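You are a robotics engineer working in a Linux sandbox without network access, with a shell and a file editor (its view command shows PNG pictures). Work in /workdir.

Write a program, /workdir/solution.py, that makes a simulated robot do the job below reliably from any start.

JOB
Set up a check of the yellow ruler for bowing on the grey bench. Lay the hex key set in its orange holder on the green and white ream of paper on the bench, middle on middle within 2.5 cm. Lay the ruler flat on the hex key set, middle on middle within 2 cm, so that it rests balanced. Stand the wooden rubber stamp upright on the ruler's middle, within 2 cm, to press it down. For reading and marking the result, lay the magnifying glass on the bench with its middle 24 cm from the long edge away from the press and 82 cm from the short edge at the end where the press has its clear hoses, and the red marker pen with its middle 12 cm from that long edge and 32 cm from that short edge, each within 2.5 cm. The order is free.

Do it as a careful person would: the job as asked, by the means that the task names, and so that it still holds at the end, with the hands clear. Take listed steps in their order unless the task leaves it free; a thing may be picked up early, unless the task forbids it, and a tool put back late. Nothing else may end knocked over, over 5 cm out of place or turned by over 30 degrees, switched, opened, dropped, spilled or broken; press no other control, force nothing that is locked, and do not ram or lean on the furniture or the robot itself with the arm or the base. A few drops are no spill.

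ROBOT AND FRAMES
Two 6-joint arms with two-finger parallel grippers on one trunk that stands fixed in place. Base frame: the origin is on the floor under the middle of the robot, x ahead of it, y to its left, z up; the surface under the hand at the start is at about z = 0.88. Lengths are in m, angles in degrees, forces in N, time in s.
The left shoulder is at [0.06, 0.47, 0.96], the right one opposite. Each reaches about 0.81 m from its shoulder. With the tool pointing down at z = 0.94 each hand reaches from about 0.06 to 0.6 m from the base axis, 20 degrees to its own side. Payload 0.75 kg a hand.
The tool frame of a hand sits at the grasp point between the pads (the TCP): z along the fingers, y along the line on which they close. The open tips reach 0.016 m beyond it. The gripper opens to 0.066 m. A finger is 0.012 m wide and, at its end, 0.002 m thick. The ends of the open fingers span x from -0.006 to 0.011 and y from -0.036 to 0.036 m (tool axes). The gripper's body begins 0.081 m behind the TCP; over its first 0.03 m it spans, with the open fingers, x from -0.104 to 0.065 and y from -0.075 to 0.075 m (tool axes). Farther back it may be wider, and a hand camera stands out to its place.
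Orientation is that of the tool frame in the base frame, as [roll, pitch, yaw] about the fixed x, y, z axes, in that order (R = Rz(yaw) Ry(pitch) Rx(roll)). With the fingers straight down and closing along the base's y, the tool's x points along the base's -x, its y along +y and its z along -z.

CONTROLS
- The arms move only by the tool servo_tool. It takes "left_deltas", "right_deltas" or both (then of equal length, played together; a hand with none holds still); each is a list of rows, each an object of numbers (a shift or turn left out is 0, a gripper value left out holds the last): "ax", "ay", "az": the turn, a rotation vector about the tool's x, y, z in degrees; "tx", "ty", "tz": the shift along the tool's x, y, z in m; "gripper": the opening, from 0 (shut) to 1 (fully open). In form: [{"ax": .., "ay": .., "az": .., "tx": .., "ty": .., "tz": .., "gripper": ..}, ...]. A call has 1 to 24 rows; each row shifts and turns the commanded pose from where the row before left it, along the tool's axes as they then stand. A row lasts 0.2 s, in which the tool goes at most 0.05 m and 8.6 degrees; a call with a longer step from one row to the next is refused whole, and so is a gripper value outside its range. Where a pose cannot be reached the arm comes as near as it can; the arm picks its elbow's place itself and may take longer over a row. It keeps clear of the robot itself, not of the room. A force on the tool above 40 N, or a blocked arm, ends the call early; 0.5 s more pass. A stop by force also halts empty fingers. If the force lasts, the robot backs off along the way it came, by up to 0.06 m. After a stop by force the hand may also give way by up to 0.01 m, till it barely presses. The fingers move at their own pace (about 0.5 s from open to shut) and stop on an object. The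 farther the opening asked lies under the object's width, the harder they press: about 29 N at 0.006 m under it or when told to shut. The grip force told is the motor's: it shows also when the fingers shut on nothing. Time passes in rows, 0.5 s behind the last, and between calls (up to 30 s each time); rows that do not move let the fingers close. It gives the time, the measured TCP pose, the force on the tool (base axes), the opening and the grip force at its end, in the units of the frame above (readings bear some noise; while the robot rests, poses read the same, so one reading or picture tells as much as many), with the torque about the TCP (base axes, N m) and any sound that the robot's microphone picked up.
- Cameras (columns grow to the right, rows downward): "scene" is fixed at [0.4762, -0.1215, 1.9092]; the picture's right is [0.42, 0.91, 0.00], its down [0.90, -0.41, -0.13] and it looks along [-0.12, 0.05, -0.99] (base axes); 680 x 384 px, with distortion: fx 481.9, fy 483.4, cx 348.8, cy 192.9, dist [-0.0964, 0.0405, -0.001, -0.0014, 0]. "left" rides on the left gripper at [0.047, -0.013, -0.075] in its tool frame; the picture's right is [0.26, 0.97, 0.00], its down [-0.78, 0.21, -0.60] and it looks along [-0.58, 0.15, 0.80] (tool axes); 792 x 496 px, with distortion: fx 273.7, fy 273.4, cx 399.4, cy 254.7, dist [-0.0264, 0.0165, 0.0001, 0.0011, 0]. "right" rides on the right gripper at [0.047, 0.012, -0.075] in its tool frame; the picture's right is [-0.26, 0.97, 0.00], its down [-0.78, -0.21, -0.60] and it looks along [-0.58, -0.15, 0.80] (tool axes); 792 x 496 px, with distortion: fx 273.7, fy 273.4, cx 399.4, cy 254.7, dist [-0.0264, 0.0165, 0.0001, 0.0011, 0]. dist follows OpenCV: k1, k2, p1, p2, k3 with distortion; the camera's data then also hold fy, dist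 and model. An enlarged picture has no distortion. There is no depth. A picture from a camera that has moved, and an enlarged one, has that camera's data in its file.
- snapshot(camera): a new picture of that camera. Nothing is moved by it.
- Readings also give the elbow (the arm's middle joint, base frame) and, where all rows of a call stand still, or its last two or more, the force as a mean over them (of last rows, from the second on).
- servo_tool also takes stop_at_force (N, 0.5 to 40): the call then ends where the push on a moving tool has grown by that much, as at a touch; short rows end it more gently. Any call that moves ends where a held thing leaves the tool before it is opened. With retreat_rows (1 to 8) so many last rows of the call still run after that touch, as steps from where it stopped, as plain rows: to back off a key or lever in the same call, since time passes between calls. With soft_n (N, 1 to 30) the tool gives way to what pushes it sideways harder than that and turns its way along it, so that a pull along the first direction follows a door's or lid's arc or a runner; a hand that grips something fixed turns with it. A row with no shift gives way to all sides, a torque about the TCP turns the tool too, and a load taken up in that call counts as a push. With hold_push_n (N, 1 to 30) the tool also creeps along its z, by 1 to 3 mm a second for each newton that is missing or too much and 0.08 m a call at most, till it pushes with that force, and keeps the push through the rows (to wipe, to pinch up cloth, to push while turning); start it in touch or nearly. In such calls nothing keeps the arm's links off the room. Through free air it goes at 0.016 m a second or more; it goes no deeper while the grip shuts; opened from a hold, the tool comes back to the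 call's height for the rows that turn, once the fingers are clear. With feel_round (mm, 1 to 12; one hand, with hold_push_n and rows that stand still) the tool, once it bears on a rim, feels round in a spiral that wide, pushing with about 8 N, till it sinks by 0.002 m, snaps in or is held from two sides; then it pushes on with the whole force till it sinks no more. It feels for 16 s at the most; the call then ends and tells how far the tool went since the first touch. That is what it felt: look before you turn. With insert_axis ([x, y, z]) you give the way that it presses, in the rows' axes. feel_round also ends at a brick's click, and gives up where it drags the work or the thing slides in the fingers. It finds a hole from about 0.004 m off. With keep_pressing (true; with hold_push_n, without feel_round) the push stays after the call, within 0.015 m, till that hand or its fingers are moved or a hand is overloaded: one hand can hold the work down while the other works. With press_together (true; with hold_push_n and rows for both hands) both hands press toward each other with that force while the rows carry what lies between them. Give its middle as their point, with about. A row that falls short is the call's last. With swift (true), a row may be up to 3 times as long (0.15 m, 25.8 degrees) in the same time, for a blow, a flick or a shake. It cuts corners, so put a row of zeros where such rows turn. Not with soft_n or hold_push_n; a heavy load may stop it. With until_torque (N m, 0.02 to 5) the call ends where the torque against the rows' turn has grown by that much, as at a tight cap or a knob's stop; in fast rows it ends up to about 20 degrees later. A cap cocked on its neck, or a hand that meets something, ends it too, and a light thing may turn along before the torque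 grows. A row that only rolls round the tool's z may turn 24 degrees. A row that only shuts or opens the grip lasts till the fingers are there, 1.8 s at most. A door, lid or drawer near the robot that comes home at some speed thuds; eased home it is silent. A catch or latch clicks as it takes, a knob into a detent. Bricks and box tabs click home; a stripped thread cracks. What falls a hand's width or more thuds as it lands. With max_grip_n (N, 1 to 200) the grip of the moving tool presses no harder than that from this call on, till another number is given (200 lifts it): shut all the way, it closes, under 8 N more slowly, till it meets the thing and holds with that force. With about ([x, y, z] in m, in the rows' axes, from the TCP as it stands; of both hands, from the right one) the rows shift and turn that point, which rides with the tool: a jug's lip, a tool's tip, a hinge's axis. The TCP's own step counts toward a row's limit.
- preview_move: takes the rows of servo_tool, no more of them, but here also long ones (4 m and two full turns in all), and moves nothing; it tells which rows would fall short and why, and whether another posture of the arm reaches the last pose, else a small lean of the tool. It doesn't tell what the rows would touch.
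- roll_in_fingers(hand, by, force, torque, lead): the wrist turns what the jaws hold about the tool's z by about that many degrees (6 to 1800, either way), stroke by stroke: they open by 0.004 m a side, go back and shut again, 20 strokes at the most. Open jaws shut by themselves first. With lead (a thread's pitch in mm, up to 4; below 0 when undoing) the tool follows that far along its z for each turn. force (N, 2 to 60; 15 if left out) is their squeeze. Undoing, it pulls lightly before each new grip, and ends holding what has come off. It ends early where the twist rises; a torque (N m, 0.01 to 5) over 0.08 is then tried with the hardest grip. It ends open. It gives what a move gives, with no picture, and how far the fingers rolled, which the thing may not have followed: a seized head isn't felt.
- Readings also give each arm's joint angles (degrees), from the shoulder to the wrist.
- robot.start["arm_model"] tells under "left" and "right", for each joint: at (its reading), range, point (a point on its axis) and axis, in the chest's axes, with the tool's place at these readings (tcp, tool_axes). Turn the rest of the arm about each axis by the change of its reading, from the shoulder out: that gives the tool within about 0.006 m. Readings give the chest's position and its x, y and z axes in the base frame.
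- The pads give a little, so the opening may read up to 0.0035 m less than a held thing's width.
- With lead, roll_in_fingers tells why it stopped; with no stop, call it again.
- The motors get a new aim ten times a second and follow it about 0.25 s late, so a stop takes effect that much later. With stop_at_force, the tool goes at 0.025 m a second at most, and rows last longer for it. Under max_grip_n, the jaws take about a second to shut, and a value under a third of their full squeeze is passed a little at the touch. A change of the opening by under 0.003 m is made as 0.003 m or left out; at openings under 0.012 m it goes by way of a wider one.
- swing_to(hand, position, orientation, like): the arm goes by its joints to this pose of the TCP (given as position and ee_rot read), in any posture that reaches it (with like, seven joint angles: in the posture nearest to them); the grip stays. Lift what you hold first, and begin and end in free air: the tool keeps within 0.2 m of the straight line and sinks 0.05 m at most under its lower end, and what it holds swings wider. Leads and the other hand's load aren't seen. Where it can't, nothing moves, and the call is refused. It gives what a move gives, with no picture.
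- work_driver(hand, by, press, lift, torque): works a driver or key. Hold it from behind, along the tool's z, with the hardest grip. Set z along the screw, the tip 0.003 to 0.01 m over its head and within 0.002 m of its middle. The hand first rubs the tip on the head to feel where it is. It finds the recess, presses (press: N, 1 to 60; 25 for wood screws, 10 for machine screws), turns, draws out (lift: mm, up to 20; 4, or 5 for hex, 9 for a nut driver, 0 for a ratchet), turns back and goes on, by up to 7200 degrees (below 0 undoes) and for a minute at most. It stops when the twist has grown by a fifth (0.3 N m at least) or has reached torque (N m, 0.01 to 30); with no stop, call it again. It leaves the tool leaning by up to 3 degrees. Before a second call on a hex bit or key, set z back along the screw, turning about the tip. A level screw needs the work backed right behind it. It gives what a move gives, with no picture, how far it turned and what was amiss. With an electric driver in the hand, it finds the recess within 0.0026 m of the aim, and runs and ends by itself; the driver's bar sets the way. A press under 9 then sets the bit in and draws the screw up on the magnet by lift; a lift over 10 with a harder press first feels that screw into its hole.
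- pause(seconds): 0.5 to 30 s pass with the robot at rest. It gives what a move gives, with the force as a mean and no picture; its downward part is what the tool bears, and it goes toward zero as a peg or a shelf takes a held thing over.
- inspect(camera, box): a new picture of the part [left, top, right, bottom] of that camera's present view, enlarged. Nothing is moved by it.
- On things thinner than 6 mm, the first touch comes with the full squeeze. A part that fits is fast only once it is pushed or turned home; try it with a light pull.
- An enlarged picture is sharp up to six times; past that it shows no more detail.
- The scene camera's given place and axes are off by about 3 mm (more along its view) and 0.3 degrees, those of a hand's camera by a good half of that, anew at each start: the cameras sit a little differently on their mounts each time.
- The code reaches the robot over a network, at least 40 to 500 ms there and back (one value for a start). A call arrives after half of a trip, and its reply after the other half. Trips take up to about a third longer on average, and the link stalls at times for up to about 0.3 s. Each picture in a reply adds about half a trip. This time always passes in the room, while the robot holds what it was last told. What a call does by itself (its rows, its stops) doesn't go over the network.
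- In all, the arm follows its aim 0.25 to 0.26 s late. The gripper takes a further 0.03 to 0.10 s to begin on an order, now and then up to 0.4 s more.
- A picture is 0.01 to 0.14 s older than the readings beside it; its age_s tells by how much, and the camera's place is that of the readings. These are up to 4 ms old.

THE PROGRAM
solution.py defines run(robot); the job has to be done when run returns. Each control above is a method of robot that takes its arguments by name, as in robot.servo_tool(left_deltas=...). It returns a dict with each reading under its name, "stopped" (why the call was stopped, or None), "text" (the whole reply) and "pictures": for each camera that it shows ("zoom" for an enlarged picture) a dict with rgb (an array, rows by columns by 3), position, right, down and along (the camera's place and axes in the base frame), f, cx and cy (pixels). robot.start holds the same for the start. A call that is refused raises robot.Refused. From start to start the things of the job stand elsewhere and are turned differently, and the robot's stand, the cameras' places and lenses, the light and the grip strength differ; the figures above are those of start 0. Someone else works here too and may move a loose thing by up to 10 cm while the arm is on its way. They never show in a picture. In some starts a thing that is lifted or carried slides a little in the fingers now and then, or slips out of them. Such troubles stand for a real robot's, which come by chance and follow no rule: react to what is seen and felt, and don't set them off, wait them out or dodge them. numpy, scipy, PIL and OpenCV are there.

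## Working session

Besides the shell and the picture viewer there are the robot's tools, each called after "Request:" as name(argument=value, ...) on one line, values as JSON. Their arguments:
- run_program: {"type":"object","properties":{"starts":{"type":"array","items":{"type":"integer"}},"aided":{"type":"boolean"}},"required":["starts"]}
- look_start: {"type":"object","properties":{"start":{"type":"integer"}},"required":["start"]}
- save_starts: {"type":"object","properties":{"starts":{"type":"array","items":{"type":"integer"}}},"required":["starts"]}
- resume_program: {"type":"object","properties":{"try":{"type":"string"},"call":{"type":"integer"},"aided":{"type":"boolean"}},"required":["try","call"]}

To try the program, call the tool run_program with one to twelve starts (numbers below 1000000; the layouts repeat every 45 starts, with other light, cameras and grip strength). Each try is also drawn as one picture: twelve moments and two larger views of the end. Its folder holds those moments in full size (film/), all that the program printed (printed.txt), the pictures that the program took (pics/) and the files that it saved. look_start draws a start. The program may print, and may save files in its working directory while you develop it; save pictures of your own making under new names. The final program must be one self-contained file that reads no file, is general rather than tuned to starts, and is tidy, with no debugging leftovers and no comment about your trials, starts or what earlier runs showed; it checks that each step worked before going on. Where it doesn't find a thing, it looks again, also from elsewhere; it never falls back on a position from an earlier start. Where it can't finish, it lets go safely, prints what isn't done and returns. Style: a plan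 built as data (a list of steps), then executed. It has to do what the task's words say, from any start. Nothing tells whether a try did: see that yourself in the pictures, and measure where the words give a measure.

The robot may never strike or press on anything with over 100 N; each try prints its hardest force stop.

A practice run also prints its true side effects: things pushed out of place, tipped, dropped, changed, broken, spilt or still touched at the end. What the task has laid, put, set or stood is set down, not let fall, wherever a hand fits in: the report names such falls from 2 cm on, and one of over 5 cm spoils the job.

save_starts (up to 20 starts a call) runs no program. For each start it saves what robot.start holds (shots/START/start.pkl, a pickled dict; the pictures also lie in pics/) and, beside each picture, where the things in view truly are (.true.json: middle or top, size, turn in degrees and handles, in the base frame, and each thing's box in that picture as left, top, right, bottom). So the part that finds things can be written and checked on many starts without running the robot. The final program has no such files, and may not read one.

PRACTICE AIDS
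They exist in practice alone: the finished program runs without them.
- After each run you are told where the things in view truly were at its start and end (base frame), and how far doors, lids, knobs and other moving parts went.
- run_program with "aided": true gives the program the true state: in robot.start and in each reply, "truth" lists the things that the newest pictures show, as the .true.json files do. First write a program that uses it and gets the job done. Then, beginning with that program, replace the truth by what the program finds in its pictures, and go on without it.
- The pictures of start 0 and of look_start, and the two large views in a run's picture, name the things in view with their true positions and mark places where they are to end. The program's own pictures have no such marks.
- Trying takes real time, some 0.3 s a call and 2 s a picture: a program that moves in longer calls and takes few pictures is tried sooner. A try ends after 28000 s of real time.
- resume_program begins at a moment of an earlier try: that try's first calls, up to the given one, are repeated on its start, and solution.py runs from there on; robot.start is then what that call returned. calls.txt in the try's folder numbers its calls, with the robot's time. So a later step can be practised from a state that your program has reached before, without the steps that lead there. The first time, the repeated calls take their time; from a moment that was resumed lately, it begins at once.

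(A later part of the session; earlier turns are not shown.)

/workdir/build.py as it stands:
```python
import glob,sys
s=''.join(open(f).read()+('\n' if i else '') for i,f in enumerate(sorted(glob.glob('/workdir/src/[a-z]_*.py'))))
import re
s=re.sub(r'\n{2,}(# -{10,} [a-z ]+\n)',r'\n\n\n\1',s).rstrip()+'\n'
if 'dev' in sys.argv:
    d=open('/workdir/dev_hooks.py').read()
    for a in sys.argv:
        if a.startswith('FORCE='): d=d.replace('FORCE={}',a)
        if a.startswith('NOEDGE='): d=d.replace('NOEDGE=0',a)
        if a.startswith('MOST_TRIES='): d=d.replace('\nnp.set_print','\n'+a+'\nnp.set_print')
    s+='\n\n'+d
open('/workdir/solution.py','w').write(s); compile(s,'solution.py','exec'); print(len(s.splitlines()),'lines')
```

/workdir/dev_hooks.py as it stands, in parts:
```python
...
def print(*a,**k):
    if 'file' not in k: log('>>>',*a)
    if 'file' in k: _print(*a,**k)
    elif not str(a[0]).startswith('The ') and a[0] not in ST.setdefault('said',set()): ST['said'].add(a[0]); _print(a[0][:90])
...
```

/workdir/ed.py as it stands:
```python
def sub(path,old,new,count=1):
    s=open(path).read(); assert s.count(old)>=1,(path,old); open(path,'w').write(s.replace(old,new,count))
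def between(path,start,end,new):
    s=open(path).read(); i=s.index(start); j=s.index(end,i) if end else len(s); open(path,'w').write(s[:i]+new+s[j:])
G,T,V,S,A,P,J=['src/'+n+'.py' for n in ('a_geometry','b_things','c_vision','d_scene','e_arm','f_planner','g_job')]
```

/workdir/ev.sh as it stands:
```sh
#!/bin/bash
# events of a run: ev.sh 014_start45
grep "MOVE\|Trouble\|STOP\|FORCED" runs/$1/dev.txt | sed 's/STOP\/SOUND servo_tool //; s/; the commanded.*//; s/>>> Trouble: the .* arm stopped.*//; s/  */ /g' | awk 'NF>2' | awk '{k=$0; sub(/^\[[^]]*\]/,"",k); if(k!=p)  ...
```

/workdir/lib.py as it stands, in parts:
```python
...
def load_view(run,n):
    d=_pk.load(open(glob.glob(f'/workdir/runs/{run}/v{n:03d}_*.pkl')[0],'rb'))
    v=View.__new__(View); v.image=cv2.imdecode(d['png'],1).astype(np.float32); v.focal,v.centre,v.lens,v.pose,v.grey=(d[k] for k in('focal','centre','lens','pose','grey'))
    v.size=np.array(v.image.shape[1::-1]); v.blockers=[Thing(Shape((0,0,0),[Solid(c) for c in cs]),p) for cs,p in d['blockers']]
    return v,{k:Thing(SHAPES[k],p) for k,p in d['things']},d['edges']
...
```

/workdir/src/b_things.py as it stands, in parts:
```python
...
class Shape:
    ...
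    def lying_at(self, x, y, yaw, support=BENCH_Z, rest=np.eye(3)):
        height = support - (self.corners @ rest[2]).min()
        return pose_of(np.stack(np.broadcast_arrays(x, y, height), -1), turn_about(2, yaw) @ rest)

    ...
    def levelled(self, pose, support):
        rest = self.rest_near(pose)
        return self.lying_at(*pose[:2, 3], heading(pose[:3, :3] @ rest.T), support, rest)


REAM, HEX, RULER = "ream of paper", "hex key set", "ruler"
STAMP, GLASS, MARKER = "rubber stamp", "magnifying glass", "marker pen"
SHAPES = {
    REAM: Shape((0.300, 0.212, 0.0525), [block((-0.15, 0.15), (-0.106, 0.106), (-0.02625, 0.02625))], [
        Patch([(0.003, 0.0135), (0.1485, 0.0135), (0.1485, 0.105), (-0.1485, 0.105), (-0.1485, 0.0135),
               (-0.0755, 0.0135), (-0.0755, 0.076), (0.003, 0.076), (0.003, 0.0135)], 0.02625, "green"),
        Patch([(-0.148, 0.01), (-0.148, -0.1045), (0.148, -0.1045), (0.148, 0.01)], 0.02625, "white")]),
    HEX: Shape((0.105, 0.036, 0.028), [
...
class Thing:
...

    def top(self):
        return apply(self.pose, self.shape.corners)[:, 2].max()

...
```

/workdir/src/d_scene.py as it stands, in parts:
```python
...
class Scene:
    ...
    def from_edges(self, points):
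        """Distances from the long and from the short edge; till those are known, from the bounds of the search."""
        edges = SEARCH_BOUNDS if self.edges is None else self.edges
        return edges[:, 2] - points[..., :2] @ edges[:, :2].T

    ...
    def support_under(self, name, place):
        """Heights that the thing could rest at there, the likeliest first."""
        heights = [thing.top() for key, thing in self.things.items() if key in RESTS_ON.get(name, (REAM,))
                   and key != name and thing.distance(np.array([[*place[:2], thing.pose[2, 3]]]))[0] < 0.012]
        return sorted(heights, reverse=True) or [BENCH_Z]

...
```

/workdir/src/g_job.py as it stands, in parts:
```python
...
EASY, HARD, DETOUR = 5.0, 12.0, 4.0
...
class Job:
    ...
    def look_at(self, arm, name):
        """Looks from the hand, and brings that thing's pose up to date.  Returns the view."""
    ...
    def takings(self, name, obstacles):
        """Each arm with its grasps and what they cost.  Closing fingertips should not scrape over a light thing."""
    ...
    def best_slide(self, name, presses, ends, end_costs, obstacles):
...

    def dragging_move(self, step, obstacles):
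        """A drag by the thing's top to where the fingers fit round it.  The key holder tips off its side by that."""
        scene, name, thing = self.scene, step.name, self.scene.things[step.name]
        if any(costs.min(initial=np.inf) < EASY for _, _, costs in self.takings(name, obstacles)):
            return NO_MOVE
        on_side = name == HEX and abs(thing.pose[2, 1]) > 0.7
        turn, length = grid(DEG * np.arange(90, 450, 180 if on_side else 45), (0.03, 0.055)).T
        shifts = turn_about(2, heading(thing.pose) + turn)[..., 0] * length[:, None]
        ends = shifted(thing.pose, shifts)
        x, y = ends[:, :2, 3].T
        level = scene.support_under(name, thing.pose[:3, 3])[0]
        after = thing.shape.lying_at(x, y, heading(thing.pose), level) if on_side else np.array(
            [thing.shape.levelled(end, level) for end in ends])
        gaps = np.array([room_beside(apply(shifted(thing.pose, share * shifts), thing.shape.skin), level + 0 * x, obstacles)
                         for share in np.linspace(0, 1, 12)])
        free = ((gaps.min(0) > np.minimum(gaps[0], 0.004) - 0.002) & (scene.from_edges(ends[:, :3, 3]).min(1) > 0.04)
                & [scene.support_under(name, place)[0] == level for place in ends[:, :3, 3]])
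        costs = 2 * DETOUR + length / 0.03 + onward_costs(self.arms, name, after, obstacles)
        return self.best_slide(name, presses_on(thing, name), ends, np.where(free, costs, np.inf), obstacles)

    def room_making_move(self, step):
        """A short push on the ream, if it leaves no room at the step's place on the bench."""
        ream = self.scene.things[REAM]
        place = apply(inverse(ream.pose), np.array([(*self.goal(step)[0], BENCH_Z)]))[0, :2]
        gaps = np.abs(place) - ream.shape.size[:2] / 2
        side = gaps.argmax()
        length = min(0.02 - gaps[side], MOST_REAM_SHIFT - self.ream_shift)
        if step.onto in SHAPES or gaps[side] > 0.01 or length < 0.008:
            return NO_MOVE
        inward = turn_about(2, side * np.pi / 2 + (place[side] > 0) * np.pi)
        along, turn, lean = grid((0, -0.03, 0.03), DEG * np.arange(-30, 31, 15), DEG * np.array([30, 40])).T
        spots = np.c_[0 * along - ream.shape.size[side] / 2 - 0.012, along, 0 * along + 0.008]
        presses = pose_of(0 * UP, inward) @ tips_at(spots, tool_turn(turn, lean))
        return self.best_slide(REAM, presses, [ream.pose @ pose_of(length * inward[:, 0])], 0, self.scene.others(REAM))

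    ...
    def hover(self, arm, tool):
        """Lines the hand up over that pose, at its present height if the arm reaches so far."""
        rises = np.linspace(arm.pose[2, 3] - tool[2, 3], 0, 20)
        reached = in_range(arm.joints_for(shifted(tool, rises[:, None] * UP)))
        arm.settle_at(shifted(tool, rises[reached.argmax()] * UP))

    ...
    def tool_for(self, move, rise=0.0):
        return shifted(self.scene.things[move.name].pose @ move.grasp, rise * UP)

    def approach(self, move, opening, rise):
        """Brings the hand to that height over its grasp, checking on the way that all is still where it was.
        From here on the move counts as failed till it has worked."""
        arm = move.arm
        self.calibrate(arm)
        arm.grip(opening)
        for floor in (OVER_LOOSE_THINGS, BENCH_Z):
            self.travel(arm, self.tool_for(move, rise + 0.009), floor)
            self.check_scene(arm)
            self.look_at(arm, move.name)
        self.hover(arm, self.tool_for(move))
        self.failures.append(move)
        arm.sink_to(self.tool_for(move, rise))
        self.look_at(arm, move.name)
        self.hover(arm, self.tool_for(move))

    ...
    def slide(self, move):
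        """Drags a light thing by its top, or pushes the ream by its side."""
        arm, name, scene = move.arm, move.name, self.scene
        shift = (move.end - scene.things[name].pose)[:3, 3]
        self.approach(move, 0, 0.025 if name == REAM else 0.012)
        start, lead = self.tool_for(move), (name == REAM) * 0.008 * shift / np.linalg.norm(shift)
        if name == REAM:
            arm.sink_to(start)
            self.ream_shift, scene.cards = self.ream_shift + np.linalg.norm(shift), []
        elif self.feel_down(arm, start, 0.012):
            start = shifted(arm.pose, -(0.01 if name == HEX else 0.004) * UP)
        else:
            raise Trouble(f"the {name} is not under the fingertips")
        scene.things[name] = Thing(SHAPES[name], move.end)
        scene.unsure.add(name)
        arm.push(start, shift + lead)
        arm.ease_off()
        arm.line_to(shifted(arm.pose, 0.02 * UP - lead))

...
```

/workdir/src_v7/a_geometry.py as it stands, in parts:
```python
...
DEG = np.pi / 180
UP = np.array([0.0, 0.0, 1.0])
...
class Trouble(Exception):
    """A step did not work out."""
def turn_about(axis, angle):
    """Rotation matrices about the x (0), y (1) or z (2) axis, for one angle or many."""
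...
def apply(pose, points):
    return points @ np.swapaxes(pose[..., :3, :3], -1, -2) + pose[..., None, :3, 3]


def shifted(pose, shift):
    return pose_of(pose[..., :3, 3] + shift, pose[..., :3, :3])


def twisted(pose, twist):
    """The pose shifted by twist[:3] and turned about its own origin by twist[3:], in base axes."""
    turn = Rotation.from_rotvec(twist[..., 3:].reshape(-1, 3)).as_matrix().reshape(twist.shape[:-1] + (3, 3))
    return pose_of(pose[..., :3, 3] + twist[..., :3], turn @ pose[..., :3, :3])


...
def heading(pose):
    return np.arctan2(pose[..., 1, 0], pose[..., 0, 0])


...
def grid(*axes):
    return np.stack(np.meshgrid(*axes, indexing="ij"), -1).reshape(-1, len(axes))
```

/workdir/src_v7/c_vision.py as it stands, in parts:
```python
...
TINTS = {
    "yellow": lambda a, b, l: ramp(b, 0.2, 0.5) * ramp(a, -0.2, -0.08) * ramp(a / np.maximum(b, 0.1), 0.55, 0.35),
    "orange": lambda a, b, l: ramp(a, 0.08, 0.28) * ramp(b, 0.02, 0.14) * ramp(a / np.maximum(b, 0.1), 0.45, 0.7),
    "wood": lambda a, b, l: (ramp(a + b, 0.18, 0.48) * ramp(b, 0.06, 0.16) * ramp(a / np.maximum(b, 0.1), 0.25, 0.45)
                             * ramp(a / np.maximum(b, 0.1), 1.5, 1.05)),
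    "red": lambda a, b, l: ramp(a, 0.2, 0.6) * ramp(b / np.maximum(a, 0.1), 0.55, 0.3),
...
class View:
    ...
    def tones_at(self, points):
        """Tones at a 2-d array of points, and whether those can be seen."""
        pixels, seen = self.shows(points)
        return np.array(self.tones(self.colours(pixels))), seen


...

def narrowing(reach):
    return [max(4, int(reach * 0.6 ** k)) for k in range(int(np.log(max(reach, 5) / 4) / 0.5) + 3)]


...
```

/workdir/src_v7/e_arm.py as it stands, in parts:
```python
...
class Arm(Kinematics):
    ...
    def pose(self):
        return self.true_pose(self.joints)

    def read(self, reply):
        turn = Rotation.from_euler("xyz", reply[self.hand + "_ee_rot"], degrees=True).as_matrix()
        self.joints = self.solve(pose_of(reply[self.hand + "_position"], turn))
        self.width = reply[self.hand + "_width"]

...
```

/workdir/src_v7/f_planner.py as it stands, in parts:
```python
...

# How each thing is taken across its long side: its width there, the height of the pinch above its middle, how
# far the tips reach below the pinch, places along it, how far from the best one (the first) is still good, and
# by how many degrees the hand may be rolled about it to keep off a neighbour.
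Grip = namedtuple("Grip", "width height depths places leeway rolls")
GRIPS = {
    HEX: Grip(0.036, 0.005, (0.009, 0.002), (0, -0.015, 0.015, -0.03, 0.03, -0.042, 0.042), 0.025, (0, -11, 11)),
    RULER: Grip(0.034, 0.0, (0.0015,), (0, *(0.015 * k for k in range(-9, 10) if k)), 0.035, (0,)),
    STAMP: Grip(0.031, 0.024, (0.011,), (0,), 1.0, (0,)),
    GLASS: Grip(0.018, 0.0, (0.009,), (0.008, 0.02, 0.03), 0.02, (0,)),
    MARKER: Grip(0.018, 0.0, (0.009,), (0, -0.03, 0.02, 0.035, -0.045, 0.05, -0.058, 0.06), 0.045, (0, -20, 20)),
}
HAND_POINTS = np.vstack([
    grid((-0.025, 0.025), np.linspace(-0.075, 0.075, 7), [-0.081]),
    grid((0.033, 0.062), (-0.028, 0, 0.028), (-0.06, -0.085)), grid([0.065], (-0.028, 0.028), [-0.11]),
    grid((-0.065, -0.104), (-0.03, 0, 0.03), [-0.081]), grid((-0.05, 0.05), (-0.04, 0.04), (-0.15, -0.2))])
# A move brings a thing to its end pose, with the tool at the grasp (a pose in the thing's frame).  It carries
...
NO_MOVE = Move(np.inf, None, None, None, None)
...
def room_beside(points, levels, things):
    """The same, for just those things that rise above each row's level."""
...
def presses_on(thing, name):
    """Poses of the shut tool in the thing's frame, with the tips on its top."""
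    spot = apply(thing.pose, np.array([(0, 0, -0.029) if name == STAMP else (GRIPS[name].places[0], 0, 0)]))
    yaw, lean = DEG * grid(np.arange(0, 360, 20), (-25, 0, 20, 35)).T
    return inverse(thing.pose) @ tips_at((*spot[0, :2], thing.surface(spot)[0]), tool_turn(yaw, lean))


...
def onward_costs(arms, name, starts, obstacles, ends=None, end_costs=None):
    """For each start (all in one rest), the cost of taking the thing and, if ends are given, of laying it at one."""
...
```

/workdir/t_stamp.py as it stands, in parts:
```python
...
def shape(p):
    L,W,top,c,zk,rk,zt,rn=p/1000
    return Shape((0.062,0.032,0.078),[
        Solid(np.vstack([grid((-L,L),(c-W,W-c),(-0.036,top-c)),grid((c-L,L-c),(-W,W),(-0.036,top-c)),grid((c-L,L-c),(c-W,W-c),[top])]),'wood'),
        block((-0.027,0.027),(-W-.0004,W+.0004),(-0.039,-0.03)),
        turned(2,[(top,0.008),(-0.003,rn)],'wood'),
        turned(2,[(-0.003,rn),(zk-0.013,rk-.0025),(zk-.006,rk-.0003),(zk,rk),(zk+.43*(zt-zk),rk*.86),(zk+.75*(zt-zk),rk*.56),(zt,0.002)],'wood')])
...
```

```bash
cd /workdir && cat > p1.py <<'E'
exec(open('ed.py').read())
between(P,'# How each thing is taken','HAND_POINTS =','''# How each thing is taken across its long side: its width there, the height of the pinch above its middle, how
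# far the tips reach below the pinch, places along it, how far from the best one (the first) is still good, and
# by how many degrees the hand may be rolled about it to keep off a neighbour.  A drag presses above the spot.
Grip = namedtuple("Grip", "width height depths places leeway rolls spot")
GRIPS = {
    HEX: Grip(0.036, 0.005, (0.009, 0.002), (0, -0.015, 0.015, -0.03, 0.03, -0.042, 0.042), 0.025, (0, -11, 11),
              (0, 0, -0.009)),
    RULER: Grip(0.034, 0.0, (0.0015,), (0, *(0.015 * k for k in range(-9, 10) if k)), 0.035, (0,), (0, 0, 0)),
    STAMP: Grip(0.031, 0.024, (0.011,), (0,), 1.0, (0,), (0, 0, -0.029)),
    GLASS: Grip(0.018, 0.0, (0.009,), (0.008, 0.02, 0.03), 0.02, (0,), (0.008, 0, 0)),
    MARKER: Grip(0.018, 0.0, (0.009,), (0, -0.03, 0.02, 0.035, -0.045, 0.05, -0.058, 0.06), 0.045, (0, -20, 20),
                 (0, 0, 0)),
}
HAND_CAMERA = np.array([(0.047, 0, -0.075)])
''')
sub(P,'np.array([(0, 0, -0.029) if name == STAMP else (GRIPS[name].places[0], 0, 0)])','np.array([GRIPS[name].spot])')
sub(T,'''    def top(self):''','''    def is_holder_on_its_side(self):
        return self.shape is SHAPES[HEX] and abs(self.pose[2, 1]) > 0.7

    def top(self):''')
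sub(V,'''def narrowing(reach):''','''def faces_the_other_way(view, holder):
    """Whether the view shows the key holder's plain orange back where its keys should be, or the reverse."""
    side = np.sign((view.eye - holder.pose[:3, 3]) @ holder.pose[:3, 2])
    spots = grid(np.linspace(-0.02, 0.02, 9), np.linspace(-0.008, 0.008, 5), [side * holder.shape.size[2] / 2])
    tones, seen = view.tones_at(apply(holder.pose, spots)[None])
    return seen.sum() > 10 and ((TINTS["orange"](*tones)[seen] > 0.5).mean() > 0.8) == (side > 0)


def narrowing(reach):''')
between(J,'    def dragging_move(','    def room_making_move(','''    def dragging_move(self, step, obstacles):
        """A drag by the thing's top to where the fingers fit round it.  The key holder on its side tips over when it
        is dragged toward its back, now or in a later move; the hand's camera has to see which face that is."""
        scene, name, thing = self.scene, step.name, self.scene.things[step.name]
        if any(costs.min(initial=np.inf) < EASY for _, _, costs in self.takings(name, obstacles)):
            return NO_MOVE
        turn, length = grid(np.arange(0, 360, 90 if thing.is_holder_on_its_side() else 45), (0.03, 0.055, 0.08)).T
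        shifts = turn_about(2, heading(thing.pose) + turn * DEG)[..., 0] * length[:, None]
        ends, level = shifted(thing.pose, shifts), scene.support_under(name, thing.pose[:3, 3])[0]
        after = np.array([thing.shape.levelled(end, level) for end in ends])
        presses, costs = presses_on(thing, name), 2 * DETOUR + length / 0.03
        if thing.is_holder_on_its_side():
            x, y, _ = (ends[:, :3, 3] - 0.035 * np.outer(turn != 90, thing.pose[:3, 2])).T
            after = thing.shape.lying_at(x, y, heading(thing.pose), level)
            presses = presses[np.abs(apply(presses, HAND_CAMERA)[:, 0, 2]) > 0.04]
            costs += HARD * (turn != 90)
        gaps = np.array([room_beside(apply(shifted(thing.pose, share * shifts), thing.shape.skin), level + 0 * turn, obstacles)
                         for share in np.linspace(0, 1, 14)])
        free = ((gaps.min(0) > np.minimum(gaps[0], 0.004) - 0.002) & (scene.from_edges(ends[:, :3, 3]).min(1) > 0.04)
                & [scene.support_under(name, place)[0] == level for place in ends[:, :3, 3]])
        costs += onward_costs(self.arms, name, after, obstacles)
        return self.best_slide(name, presses, ends, np.where(free, costs, np.inf), obstacles)

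''')
sub(J,'''        From here on the move counts as failed till it has worked."""''','''        From here on the move counts as failed till it has worked.  Returns the hand's last view."""''')
sub(J,'''        self.look_at(arm, move.name)
        self.hover(arm, self.tool_for(move))

''','''        view = self.look_at(arm, move.name)
        self.hover(arm, self.tool_for(move))
        return view

''')
sub(J,'''        self.approach(move, 0, 0.025 if name == REAM else 0.012)
''','''        view = self.approach(move, 0, 0.025 if name == REAM else 0.012)
        if scene.things[name].is_holder_on_its_side() and faces_the_other_way(view, scene.things[name]):
            scene.things[name].pose = twisted(scene.things[name].pose, np.r_[0, 0, 0, np.pi * UP])
            raise Trouble(f"the {name} lies the other way round")
''')
E
python3 p1.py && python3 build.py dev
```

```text
1964 lines
```

Request:
resume_program(try="030_start189", call=251)

```text
start 189: the program ran to its end; ended at 1176 s after 482 calls; force stops 0; side effects: none; picture: runs/033_start189/film.png
truly, at the start (base frame, m): hex key set middle [0.48, 0.141, 0.894], turned -180.0 degrees; ream of paper middle [0.52, -0.01, 0.906], turned 180.0 degrees; ruler middle [0.461, -0.218, 0.881], turned -180.0 degrees; rubber stamp middle [0.351, -0.376, 0.919], turned -180.0 degrees; magnifying glass middle [0.427, -0.458, 0.889], turned -180.0 degrees; layout bench top [0.62, -0.33, 0.88], turned -180.0 degrees; marker pen middle [0.442, 0.204, 0.889], turned -180.0 degrees
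truly, at the end (base frame, m): hex key set middle [0.52, -0.012, 0.946], turned 130.0 degrees; ream of paper middle [0.52, -0.01, 0.906], turned 180.0 degrees; ruler middle [0.521, -0.011, 0.962], turned -141.0 degrees; rubber stamp middle [0.522, -0.009, 1.002], turned -140.0 degrees; magnifying glass middle [0.504, -0.35, 0.889], turned -111.0 degrees; layout bench top [0.62, -0.33, 0.88], turned -180.0 degrees; marker pen middle [0.386, 0.154, 0.89], turned 31.0 degrees
truly, parts that move: air blast knob turns from -120 (shut) to 120 (open) degrees: 0 at the start, 0 to 0 on the way, 0 at the end
Trouble: the left arm stopped in row 11 (left hand): the held thing left the tool; the com
Trouble: the right arm stopped in row 6 (right hand): the held thing left the tool; the co
Trouble: the ruler is not where it was.
All is done.
```

```bash
cd /workdir && ./ev.sh 033_start189; grep "survey" runs/033_start189/dev.txt | sed 's/rea.*hex:/ hex:/; s/rul.*mar:/ mar:/; s/mag.*//' | cut -c1-110 | head -4; sed -n '70,72p' runs/030_start189/calls.txt;  sed -n '245,256p' runs/030_start189/calls.txt | tr '\n' ';'
```

```text
[14 t429] MOVE marker pen left cost 2.1 lean 7 up 1 roll 0 s 33 to [378.9 157.6 889.2] yaw -150
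[76 t533] MOVE hex key set left cost 21.1 SLIDE lean 110 up 0 roll -51 s -3 to [493.6 137.7 898. ] yaw -1
[122 t603] MOVE hex key set left cost 9.4 SLIDE lean 110 up 0 roll -11 s -1 to [498.6 160.1 898. ] yaw -1
[163 t674] MOVE hex key set left cost 10.5 lean 0 up 1 roll -11 s 2 to [560. 300. 894.] yaw 0
[188 t731] stopped in row 11 (left hand): the held thing left the tool
[202 t744] MOVE hex key set left cost 10.4 SLIDE lean 20 up 1 roll 0 s -1 to [500.5 173.8 894. ] yaw -1
[257 t833] MOVE hex key set left cost 1.3 lean 38 up 1 roll 0 s -17 to [514.3 -7.5 946.5] yaw -50
[313 t916] MOVE ruler right cost 0.9 lean 38 up 1 roll 0 s -3 to [514.5 -8.6 962. ] yaw 50
[341 t968] stopped in row 6 (right hand): the held thing left the tool
[360 t982] MOVE ruler right cost 2.9 lean 38 up 1 roll 0 s -3 to [514.5 -8.6 962. ] yaw 40
[422 t1082] MOVE rubber stamp right cost 1.3 lean 45 up 1 roll 0 s -2 to [ 515.3 -8. 1002.5] yaw 40
[444 t1120] >>> Trouble: the ruler is not where it was.
[451 t1126] MOVE rubber stamp right cost 0.4 lean 45 up 1 roll 0 s -2 to [ 515.3 -8. 1002.5] yaw 40
[14 t429] survey v1   hex:0.464,0.138,0.880,-1RP[90.  0.]  mar:0.606,0.250,0.880,160
[76 t533] survey v13   hex:0.464,0.138,0.880,-1RP[90.  0.]  mar:0.380,0.158,0.880,-149
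[122 t603] survey v19   hex:0.498,0.130,0.880,-1RP[90.  0.]  mar:0.380,0.158,0.880,-149
[163 t674] survey v25   hex:0.501,0.139,0.880,2
70 110.3 s servo_tool
71 111.6 s servo_tool
72 112.8 s servo_tool
245 413.1 s servo_tool;246 414.3 s servo_tool;247 415.6 s servo_tool;248 417.1 s servo_tool;249 418.7 s servo_tool;250 420.6 s servo_tool;251 426.3 s servo_tool;252 430.5 s servo_tool;253 431.6 s swing_to;254 431.9 s snapshot;255 432.5 s inspect;256 433.0 s inspect;
```

```bash
cd /workdir && cat > t_x.py <<'E'
from lib import *
for n in (4,27,36,54,60,72):
    v,th,_=load_view('030_start189',n); t=th[HEX]
    print(n,faces_the_other_way(v,t),faces_the_other_way(v,Thing(t.shape,twisted(t.pose,np.r_[0,0,0,np.pi*UP]))))
E
python3 t_x.py
```

```text
4 False True
27 False True
36 False True
54 False True
60 False True
72 False True
```

Request:
run_program(starts=[197,198,199,200,201,202,203,204,205,206,207,208])

```text
start 197: the program ran to its end; ended at 426 s after 337 calls; force stops 1, the hardest at 40 N; side effects: none; picture: runs/034_start197/film.png
truly, at the start (base frame, m): hex key set middle [0.311, 0.158, 0.894], turned -180.0 degrees; ream of paper middle [0.592, -0.003, 0.906], turned 73.0 degrees; ruler middle [0.318, -0.288, 0.881], turned -180.0 degrees; rubber stamp middle [0.454, -0.244, 0.919], turned -180.0 degrees; magnifying glass middle [0.354, -0.392, 0.889], turned -180.0 degrees; layout bench top [0.57, -0.33, 0.88], turned -180.0 degrees; marker pen middle [0.362, 0.367, 0.889], turned -180.0 degrees; blank blue card middle [0.62, 0.195, 0.88], its own corners [[0.52, 0.347, 0.88], [0.51, 0.05, 0.88], [0.72, 0.043, 0.88], [0.73, 0.34, 0.88]], 100% lying open; finished work tray middle [0.615, -0.495, 0.895], turned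 -90.0 degrees; gold flower proof card middle [0.615, -0.495, 0.884], its own corners [[0.51, -0.347, 0.884], [0.51, -0.644, 0.884], [0.72, -0.644, 0.884], [0.72, -0.347, 0.884]], 100% lying open
truly, at the end (base frame, m): hex key set middle [0.591, -0.003, 0.946], turned -38.0 degrees; ream of paper middle [0.592, -0.003, 0.906], turned 73.0 degrees; ruler middle [0.591, -0.003, 0.962], turned -137.0 degrees; rubber stamp middle [0.591, -0.002, 1.002], turned -118.0 degrees; magnifying glass middle [0.456, -0.348, 0.889], turned 83.0 degrees; layout bench top [0.57, -0.33, 0.88], turned -180.0 degrees; marker pen middle [0.34, 0.149, 0.889], turned 133.0 degrees
truly, parts that move: air blast knob turns from -120 (shut) to 120 (open) degrees: 0 at the start, 0 to 0 on the way, 0 at the end
Trouble: the right arm stopped in row 1 (right hand): the force on the tool passed its lim
All is done.

start 198: the program ran to its end; ended at 414 s after 292 calls; force stops 0; side effects: none; picture: runs/034_start198/film.png
truly, at the start (base frame, m): hex key set middle [0.377, 0.3, 0.894], turned -180.0 degrees; ream of paper middle [0.525, 0.055, 0.906], turned -3.0 degrees; ruler middle [0.379, -0.089, 0.881], turned -180.0 degrees; rubber stamp middle [0.327, -0.197, 0.919], turned -180.0 degrees; magnifying glass middle [0.327, -0.446, 0.889], turned -180.0 degrees; layout bench top [0.57, -0.28, 0.88], turned -180.0 degrees; marker pen middle [0.309, 0.367, 0.889], turned -180.0 degrees; blank blue card middle [0.62, 0.245, 0.88], its own corners [[0.52, 0.397, 0.88], [0.51, 0.1, 0.88], [0.72, 0.093, 0.88], [0.73, 0.39, 0.88]], 100% lying open
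truly, at the end (base frame, m): hex key set middle [0.525, 0.055, 0.946], turned 137.0 degrees; ream of paper middle [0.525, 0.055, 0.906], turned -3.0 degrees; ruler middle [0.525, 0.055, 0.962], turned -132.0 degrees; rubber stamp middle [0.528, 0.054, 1.002], turned -134.0 degrees; magnifying glass middle [0.455, -0.305, 0.889], turned -113.0 degrees; layout bench top [0.57, -0.28, 0.88], turned -180.0 degrees; marker pen middle [0.341, 0.197, 0.889], turned 177.0 degrees
truly, parts that move: air blast knob turns from -120 (shut) to 120 (open) degrees: 0 at the start, 0 to 0 on the way, 0 at the end
All is done.

start 199: the program ran to its end; ended at 496 s after 307 calls; force stops 0; side effects: none; picture: runs/034_start199/film.png
truly, at the start (base frame, m): hex key set middle [0.342, 0.136, 0.894], turned -180.0 degrees; ream of paper middle [0.428, -0.079, 0.906], turned -12.0 degrees; ruler middle [0.376, -0.233, 0.881], turned -180.0 degrees; rubber stamp middle [0.369, -0.283, 0.919], turned -180.0 degrees; magnifying glass middle [0.381, -0.459, 0.889], turned -180.0 degrees; layout bench top [0.57, -0.33, 0.88], turned -180.0 degrees; marker pen middle [0.421, 0.323, 0.889], turned -180.0 degrees; blank blue card middle [0.62, 0.195, 0.88], its own corners [[0.52, 0.347, 0.88], [0.51, 0.05, 0.88], [0.72, 0.043, 0.88], [0.73, 0.34, 0.88]], 100% lying open; finished work tray middle [0.615, -0.495, 0.895], turned -90.0 degrees; gold flower proof card middle [0.615, -0.495, 0.884], its own corners [[0.51, -0.347, 0.884], [0.51, -0.644, 0.884], [0.72, -0.644, 0.884], [0.72, -0.347, 0.884]], 100% lying open
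truly, at the end (base frame, m): hex key set middle [0.429, -0.082, 0.946], turned 128.0 degrees; ream of paper middle [0.428, -0.079, 0.906], turned -12.0 degrees; ruler middle [0.427, -0.082, 0.961], turned -132.0 degrees; rubber stamp middle [0.429, -0.081, 1.002], turned -143.0 degrees; magnifying glass middle [0.455, -0.348, 0.889], turned -112.0 degrees; layout bench top [0.57, -0.33, 0.88], turned -180.0 degrees; marker pen middle [0.337, 0.148, 0.889], turned 128.0 degrees
Trouble: the magnifying glass is not where it was.
All is done.

start 200: the program ran to its end; ended at 369 s after 293 calls; force stops 0; side effects: none; picture: runs/034_start200/film.png
truly, at the start (base frame, m): hex key set middle [0.292, 0.329, 0.894], turned 180.0 degrees; ream of paper middle [0.47, 0.19, 0.906], turned 180.0 degrees; ruler middle [0.438, -0.01, 0.881], turned 180.0 degrees; rubber stamp middle [0.386, -0.129, 0.919], turned 180.0 degrees; magnifying glass middle [0.339, -0.315, 0.889], turned 180.0 degrees; layout bench top [0.57, -0.13, 0.88], turned 180.0 degrees; marker pen middle [0.441, 0.419, 0.889], turned 180.0 degrees; blank blue card middle [0.62, 0.395, 0.88], its own corners [[0.52, 0.547, 0.88], [0.51, 0.25, 0.88], [0.72, 0.243, 0.88], [0.73, 0.539, 0.88]], 100% lying open; finished work tray middle [0.615, -0.295, 0.895], turned -90.0 degrees; gold flower proof card middle [0.615, -0.295, 0.884], its own corners [[0.51, -0.147, 0.884], [0.51, -0.444, 0.884], [0.72, -0.444, 0.884], [0.72, -0.147, 0.884]], 100% lying open
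truly, at the end (base frame, m): hex key set middle [0.471, 0.188, 0.946], turned -160.0 degrees; ream of paper middle [0.47, 0.19, 0.906], turned 180.0 degrees; ruler middle [0.472, 0.188, 0.962], turned 130.0 degrees; rubber stamp middle [0.469, 0.188, 1.002], turned 140.0 degrees; magnifying glass middle [0.454, -0.148, 0.889], turned -110.0 degrees; layout bench top [0.57, -0.13, 0.88], turned 180.0 degrees; marker pen middle [0.338, 0.348, 0.889], turned -180.0 degrees
truly, parts that move: air blast knob turns from -120 (shut) to 120 (open) degrees: 0 at the start, 0 to 0 on the way, 0 at the end
All is done.

start 201: the program ran to its end; ended at 709 s after 451 calls; force stops 0; side effects: none; picture: runs/034_start201/film.png
truly, at the start (base frame, m): hex key set middle [0.355, 0.164, 0.894], turned -180.0 degrees; ream of paper middle [0.462, 0.001, 0.906], turned -176.0 degrees; ruler middle [0.425, -0.19, 0.881], turned -180.0 degrees; rubber stamp middle [0.357, -0.27, 0.919], turned -180.0 degrees; magnifying glass middle [0.292, -0.349, 0.889], turned 180.0 degrees; layout bench top [0.57, -0.33, 0.88], turned -180.0 degrees; marker pen middle [0.296, 0.353, 0.889], turned -180.0 degrees; blank blue card middle [0.62, 0.195, 0.88], its own corners [[0.52, 0.347, 0.88], [0.51, 0.05, 0.88], [0.72, 0.043, 0.88], [0.73, 0.34, 0.88]], 100% lying open
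truly, at the end (base frame, m): hex key set middle [0.463, 0.001, 0.946], turned 135.0 degrees; ream of paper middle [0.462, 0.001, 0.906], turned -176.0 degrees; ruler middle [0.464, 0.001, 0.962], turned 45.0 degrees; rubber stamp middle [0.465, 0.003, 1.002], turned -136.0 degrees; magnifying glass middle [0.456, -0.349, 0.889], turned 84.0 degrees; layout bench top [0.57, -0.33, 0.88], turned -180.0 degrees; marker pen middle [0.34, 0.15, 0.889], turned -176.0 degrees
truly, parts that move: air blast knob turns from -120 (shut) to 120 (open) degrees: 0 at the start, 0 to 0 on the way, 0 at the end
Trouble: the hex key set is not where it was.
Trouble: the left arm stopped in row 9 (left hand): the held thing left the tool; the comm
Trouble: the right arm stopped in row 17 (right hand): the held thing left the tool; the c
Trouble: the ruler is not where it was.
All is done.

start 202: the program ran to its end; ended at 478 s after 395 calls; force stops 0; side effects: none; picture: runs/034_start202/film.png
truly, at the start (base frame, m): hex key set middle [0.426, 0.14, 0.894], turned 180.0 degrees; ream of paper middle [0.591, -0.102, 0.906], turned 84.0 degrees; ruler middle [0.313, -0.241, 0.881], turned 180.0 degrees; rubber stamp middle [0.419, -0.304, 0.919], turned 180.0 degrees; magnifying glass middle [0.34, -0.57, 0.889], turned 180.0 degrees; layout bench top [0.57, -0.38, 0.88], turned 180.0 degrees; marker pen middle [0.397, 0.314, 0.889], turned 180.0 degrees; blank blue card middle [0.62, 0.145, 0.88], its own corners [[0.52, 0.297, 0.88], [0.51, 0.0, 0.88], [0.72, -0.007, 0.88], [0.73, 0.289, 0.88]], 100% lying open
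truly, at the end (base frame, m): hex key set middle [0.589, -0.101, 0.946], turned 14.0 degrees; ream of paper middle [0.591, -0.102, 0.906], turned 84.0 degrees; ruler middle [0.59, -0.1, 0.962], turned -117.0 degrees; rubber stamp middle [0.591, -0.101, 1.002], turned -118.0 degrees; magnifying glass middle [0.454, -0.404, 0.889], turned -106.0 degrees; layout bench top [0.57, -0.38, 0.88], turned 180.0 degrees; marker pen middle [0.342, 0.1, 0.889], turned 124.0 degrees
truly, parts that move: spray bottle trigger turns from 0 (shut) to 20 (open) degrees: -0 at the start, -0 to -0 on the way, -0 at the end; air blast knob turns from -120 (shut) to 120 (open) degrees: 0 at the start, 0 to 0 on the way, 0 at the end
All is done.

start 203: the program ran to its end; ended at 518 s after 422 calls; force stops 0; side effects: none; picture: runs/034_start203/film.png
truly, at the start (base frame, m): hex key set middle [0.516, 0.359, 0.894], turned 180.0 degrees; ream of paper middle [0.583, 0.191, 0.906], turned 176.0 degrees; ruler middle [0.535, -0.007, 0.881], turned 180.0 degrees; rubber stamp middle [0.635, -0.133, 0.919], turned 180.0 degrees; magnifying glass middle [0.41, -0.424, 0.889], turned 180.0 degrees; layout bench top [0.67, -0.23, 0.88], turned 180.0 degrees; marker pen middle [0.422, 0.472, 0.889], turned 180.0 degrees
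truly, at the end (base frame, m): hex key set middle [0.607, 0.188, 0.946], turned 167.0 degrees; ream of paper middle [0.608, 0.19, 0.906], turned 177.0 degrees; ruler middle [0.606, 0.188, 0.962], turned 106.0 degrees; rubber stamp middle [0.609, 0.186, 1.002], turned -93.0 degrees; magnifying glass middle [0.548, -0.247, 0.889], turned -143.0 degrees; layout bench top [0.67, -0.23, 0.88], turned 180.0 degrees; marker pen middle [0.446, 0.242, 0.888], turned 88.0 degrees
truly, parts that move: air blast knob turns from -120 (shut) to 120 (open) degrees: 0 at the start, 0 to 0 on the way, 0 at the end
All is done.

start 204: the program ran to its end; ended at 610 s after 400 calls; force stops 0; side effects: none; picture: runs/034_start204/film.png
truly, at the start (base frame, m): hex key set middle [0.397, 0.187, 0.894], turned 180.0 degrees; ream of paper middle [0.497, 0.021, 0.906], turned 179.0 degrees; ruler middle [0.401, -0.109, 0.881], turned 180.0 degrees; rubber stamp middle [0.477, -0.197, 0.919], turned 180.0 degrees; magnifying glass middle [0.373, -0.358, 0.889], turned 180.0 degrees; layout bench top [0.62, -0.28, 0.88], turned 180.0 degrees; marker pen middle [0.386, 0.405, 0.889], turned 180.0 degrees; finished work tray middle [0.665, -0.445, 0.895], turned -90.0 degrees; gold flower proof card middle [0.665, -0.445, 0.884], its own corners [[0.56, -0.297, 0.884], [0.56, -0.594, 0.884], [0.77, -0.594, 0.884], [0.77, -0.297, 0.884]], 100% lying open
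truly, at the end (base frame, m): hex key set middle [0.497, 0.021, 0.946], turned 129.0 degrees; ream of paper middle [0.497, 0.021, 0.906], turned 179.0 degrees; ruler middle [0.496, 0.02, 0.962], turned -132.0 degrees; rubber stamp middle [0.497, 0.021, 1.002], turned -131.0 degrees; magnifying glass middle [0.506, -0.304, 0.889], turned -141.0 degrees; layout bench top [0.62, -0.28, 0.88], turned 180.0 degrees; marker pen middle [0.391, 0.199, 0.889], turned 140.0 degrees
truly, parts that move: air blast knob turns from -120 (shut) to 120 (open) degrees: 0 at the start, 0 to 0 on the way, 0 at the end
Trouble: the right arm stopped in row 16 (right hand): the held thing left the tool; the c
All is done.

start 205: the program ran to its end; ended at 454 s after 297 calls; force stops 0; side effects: none; picture: runs/034_start205/film.png
truly, at the start (base frame, m): hex key set middle [0.311, 0.159, 0.894], turned 180.0 degrees; ream of paper middle [0.471, -0.039, 0.906], turned 171.0 degrees; ruler middle [0.399, -0.227, 0.881], turned 180.0 degrees; rubber stamp middle [0.335, -0.334, 0.919], turned 180.0 degrees; magnifying glass middle [0.327, -0.528, 0.889], turned 180.0 degrees; layout bench top [0.57, -0.33, 0.88], turned 180.0 degrees; marker pen middle [0.317, 0.365, 0.889], turned 180.0 degrees; blank blue card middle [0.62, 0.195, 0.88], its own corners [[0.52, 0.347, 0.88], [0.51, 0.05, 0.88], [0.72, 0.043, 0.88], [0.73, 0.339, 0.88]], 100% lying open; finished work tray middle [0.615, -0.495, 0.895], turned -90.0 degrees; gold flower proof card middle [0.615, -0.495, 0.884], its own corners [[0.51, -0.347, 0.884], [0.51, -0.644, 0.884], [0.72, -0.644, 0.884], [0.72, -0.347, 0.884]], 100% lying open
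truly, at the end (base frame, m): hex key set middle [0.47, -0.038, 0.946], turned 131.0 degrees; ream of paper middle [0.471, -0.039, 0.906], turned 171.0 degrees; ruler middle [0.47, -0.04, 0.962], turned -138.0 degrees; rubber stamp middle [0.471, -0.038, 1.002], turned -147.0 degrees; magnifying glass middle [0.456, -0.35, 0.889], turned -109.0 degrees; layout bench top [0.57, -0.33, 0.88], turned 180.0 degrees; marker pen middle [0.341, 0.149, 0.889], turned 142.0 degrees
truly, parts that move: air blast knob turns from -120 (shut) to 120 (open) degrees: 0 at the start, 0 to 0 on the way, 0 at the end
All is done.

start 206: the program ran to its end; ended at 366 s after 323 calls; force stops 0; side effects: none; picture: runs/034_start206/film.png
truly, at the start (base frame, m): hex key set middle [0.472, 0.218, 0.894], turned 180.0 degrees; ream of paper middle [0.448, -0.033, 0.906], turned -3.0 degrees; ruler middle [0.367, -0.165, 0.881], turned 180.0 degrees; rubber stamp middle [0.405, -0.323, 0.919], turned 180.0 degrees; magnifying glass middle [0.414, -0.407, 0.889], turned 180.0 degrees; layout bench top [0.62, -0.33, 0.88], turned 180.0 degrees; marker pen middle [0.481, 0.304, 0.889], turned 180.0 degrees; finished work tray middle [0.665, -0.495, 0.895], turned -90.0 degrees; gold flower proof card middle [0.665, -0.495, 0.884], its own corners [[0.56, -0.347, 0.884], [0.56, -0.644, 0.884], [0.77, -0.644, 0.884], [0.77, -0.347, 0.884]], 100% lying open; blank blue card middle [0.67, 0.195, 0.88], its own corners [[0.57, 0.347, 0.88], [0.56, 0.05, 0.88], [0.77, 0.043, 0.88], [0.78, 0.339, 0.88]], 100% lying open
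truly, at the end (base frame, m): hex key set middle [0.449, -0.034, 0.946], turned 127.0 degrees; ream of paper middle [0.448, -0.033, 0.906], turned -3.0 degrees; ruler middle [0.45, -0.032, 0.962], turned -134.0 degrees; rubber stamp middle [0.452, -0.031, 1.002], turned -143.0 degrees; magnifying glass middle [0.503, -0.354, 0.889], turned -103.0 degrees; layout bench top [0.62, -0.33, 0.88], turned 180.0 degrees; marker pen middle [0.392, 0.151, 0.889], turned 137.0 degrees
All is done.

start 207: the program ran to its end; ended at 650 s after 423 calls; force stops 0; side effects: none; picture: runs/034_start207/film.png
truly, at the start (base frame, m): hex key set middle [0.428, 0.309, 0.894], turned 180.0 degrees; ream of paper middle [0.575, 0.104, 0.906], turned 9.0 degrees; ruler middle [0.37, -0.106, 0.881], turned 180.0 degrees; rubber stamp middle [0.343, -0.249, 0.919], turned 180.0 degrees; magnifying glass middle [0.32, -0.463, 0.889], turned 180.0 degrees; layout bench top [0.57, -0.23, 0.88], turned 180.0 degrees; marker pen middle [0.377, 0.481, 0.889], turned 180.0 degrees; blank blue card middle [0.62, 0.295, 0.88], its own corners [[0.52, 0.447, 0.88], [0.51, 0.15, 0.88], [0.72, 0.143, 0.88], [0.73, 0.439, 0.88]], 100% lying open; finished work tray middle [0.615, -0.395, 0.895], turned -90.0 degrees; gold flower proof card middle [0.615, -0.395, 0.884], its own corners [[0.51, -0.247, 0.884], [0.51, -0.544, 0.884], [0.72, -0.544, 0.884], [0.72, -0.247, 0.884]], 100% lying open
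truly, at the end (base frame, m): hex key set middle [0.576, 0.104, 0.946], turned 159.0 degrees; ream of paper middle [0.575, 0.104, 0.906], turned 9.0 degrees; ruler middle [0.575, 0.107, 0.962], turned -71.0 degrees; rubber stamp middle [0.576, 0.108, 1.002], turned -80.0 degrees; magnifying glass middle [0.46, -0.239, 0.889], turned -111.0 degrees; layout bench top [0.57, -0.23, 0.88], turned 180.0 degrees; marker pen middle [0.342, 0.252, 0.889], turned 139.0 degrees
truly, parts that move: air blast knob turns from -120 (shut) to 120 (open) degrees: 0 at the start, 0 to 0 on the way, 0 at the end; sheet gap knob turns from 0 (shut) to 180 (open) degrees: 0 at the start, 0 to 0 on the way, 0 at the end
All is done.

start 208: the program ran to its end; ended at 538 s after 366 calls; force stops 0; side effects: none; picture: runs/034_start208/film.png
truly, at the start (base frame, m): hex key set middle [0.483, 0.128, 0.894], turned 180.0 degrees; ream of paper middle [0.52, -0.06, 0.906], turned 180.0 degrees; ruler middle [0.373, -0.195, 0.881], turned 180.0 degrees; rubber stamp middle [0.513, -0.255, 0.919], turned 180.0 degrees; magnifying glass middle [0.376, -0.53, 0.889], turned 180.0 degrees; layout bench top [0.62, -0.38, 0.88], turned 180.0 degrees; marker pen middle [0.421, 0.249, 0.889], turned 180.0 degrees
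truly, at the end (base frame, m): hex key set middle [0.521, -0.06, 0.946], turned 130.0 degrees; ream of paper middle [0.52, -0.06, 0.906], turned 180.0 degrees; ruler middle [0.522, -0.06, 0.962], turned -139.0 degrees; rubber stamp middle [0.523, -0.06, 1.002], turned -150.0 degrees; magnifying glass middle [0.504, -0.403, 0.889], turned -110.0 degrees; layout bench top [0.62, -0.38, 0.88], turned 180.0 degrees; marker pen middle [0.392, 0.1, 0.889], turned 170.0 degrees
truly, parts that move: air blast knob turns from -120 (shut) to 120 (open) degrees: 0 at the start, 0 to 0 on the way, 0 at the end
Trouble: the right arm stopped in row 24 (right hand): the held thing left the tool; the c
All is done.
```

```bash
cd /workdir && python3 build.py dev 'FORCE={HEX:1,RULER:1,STAMP:1,MARKER:1,GLASS:1}'
```

```text
1964 lines
```

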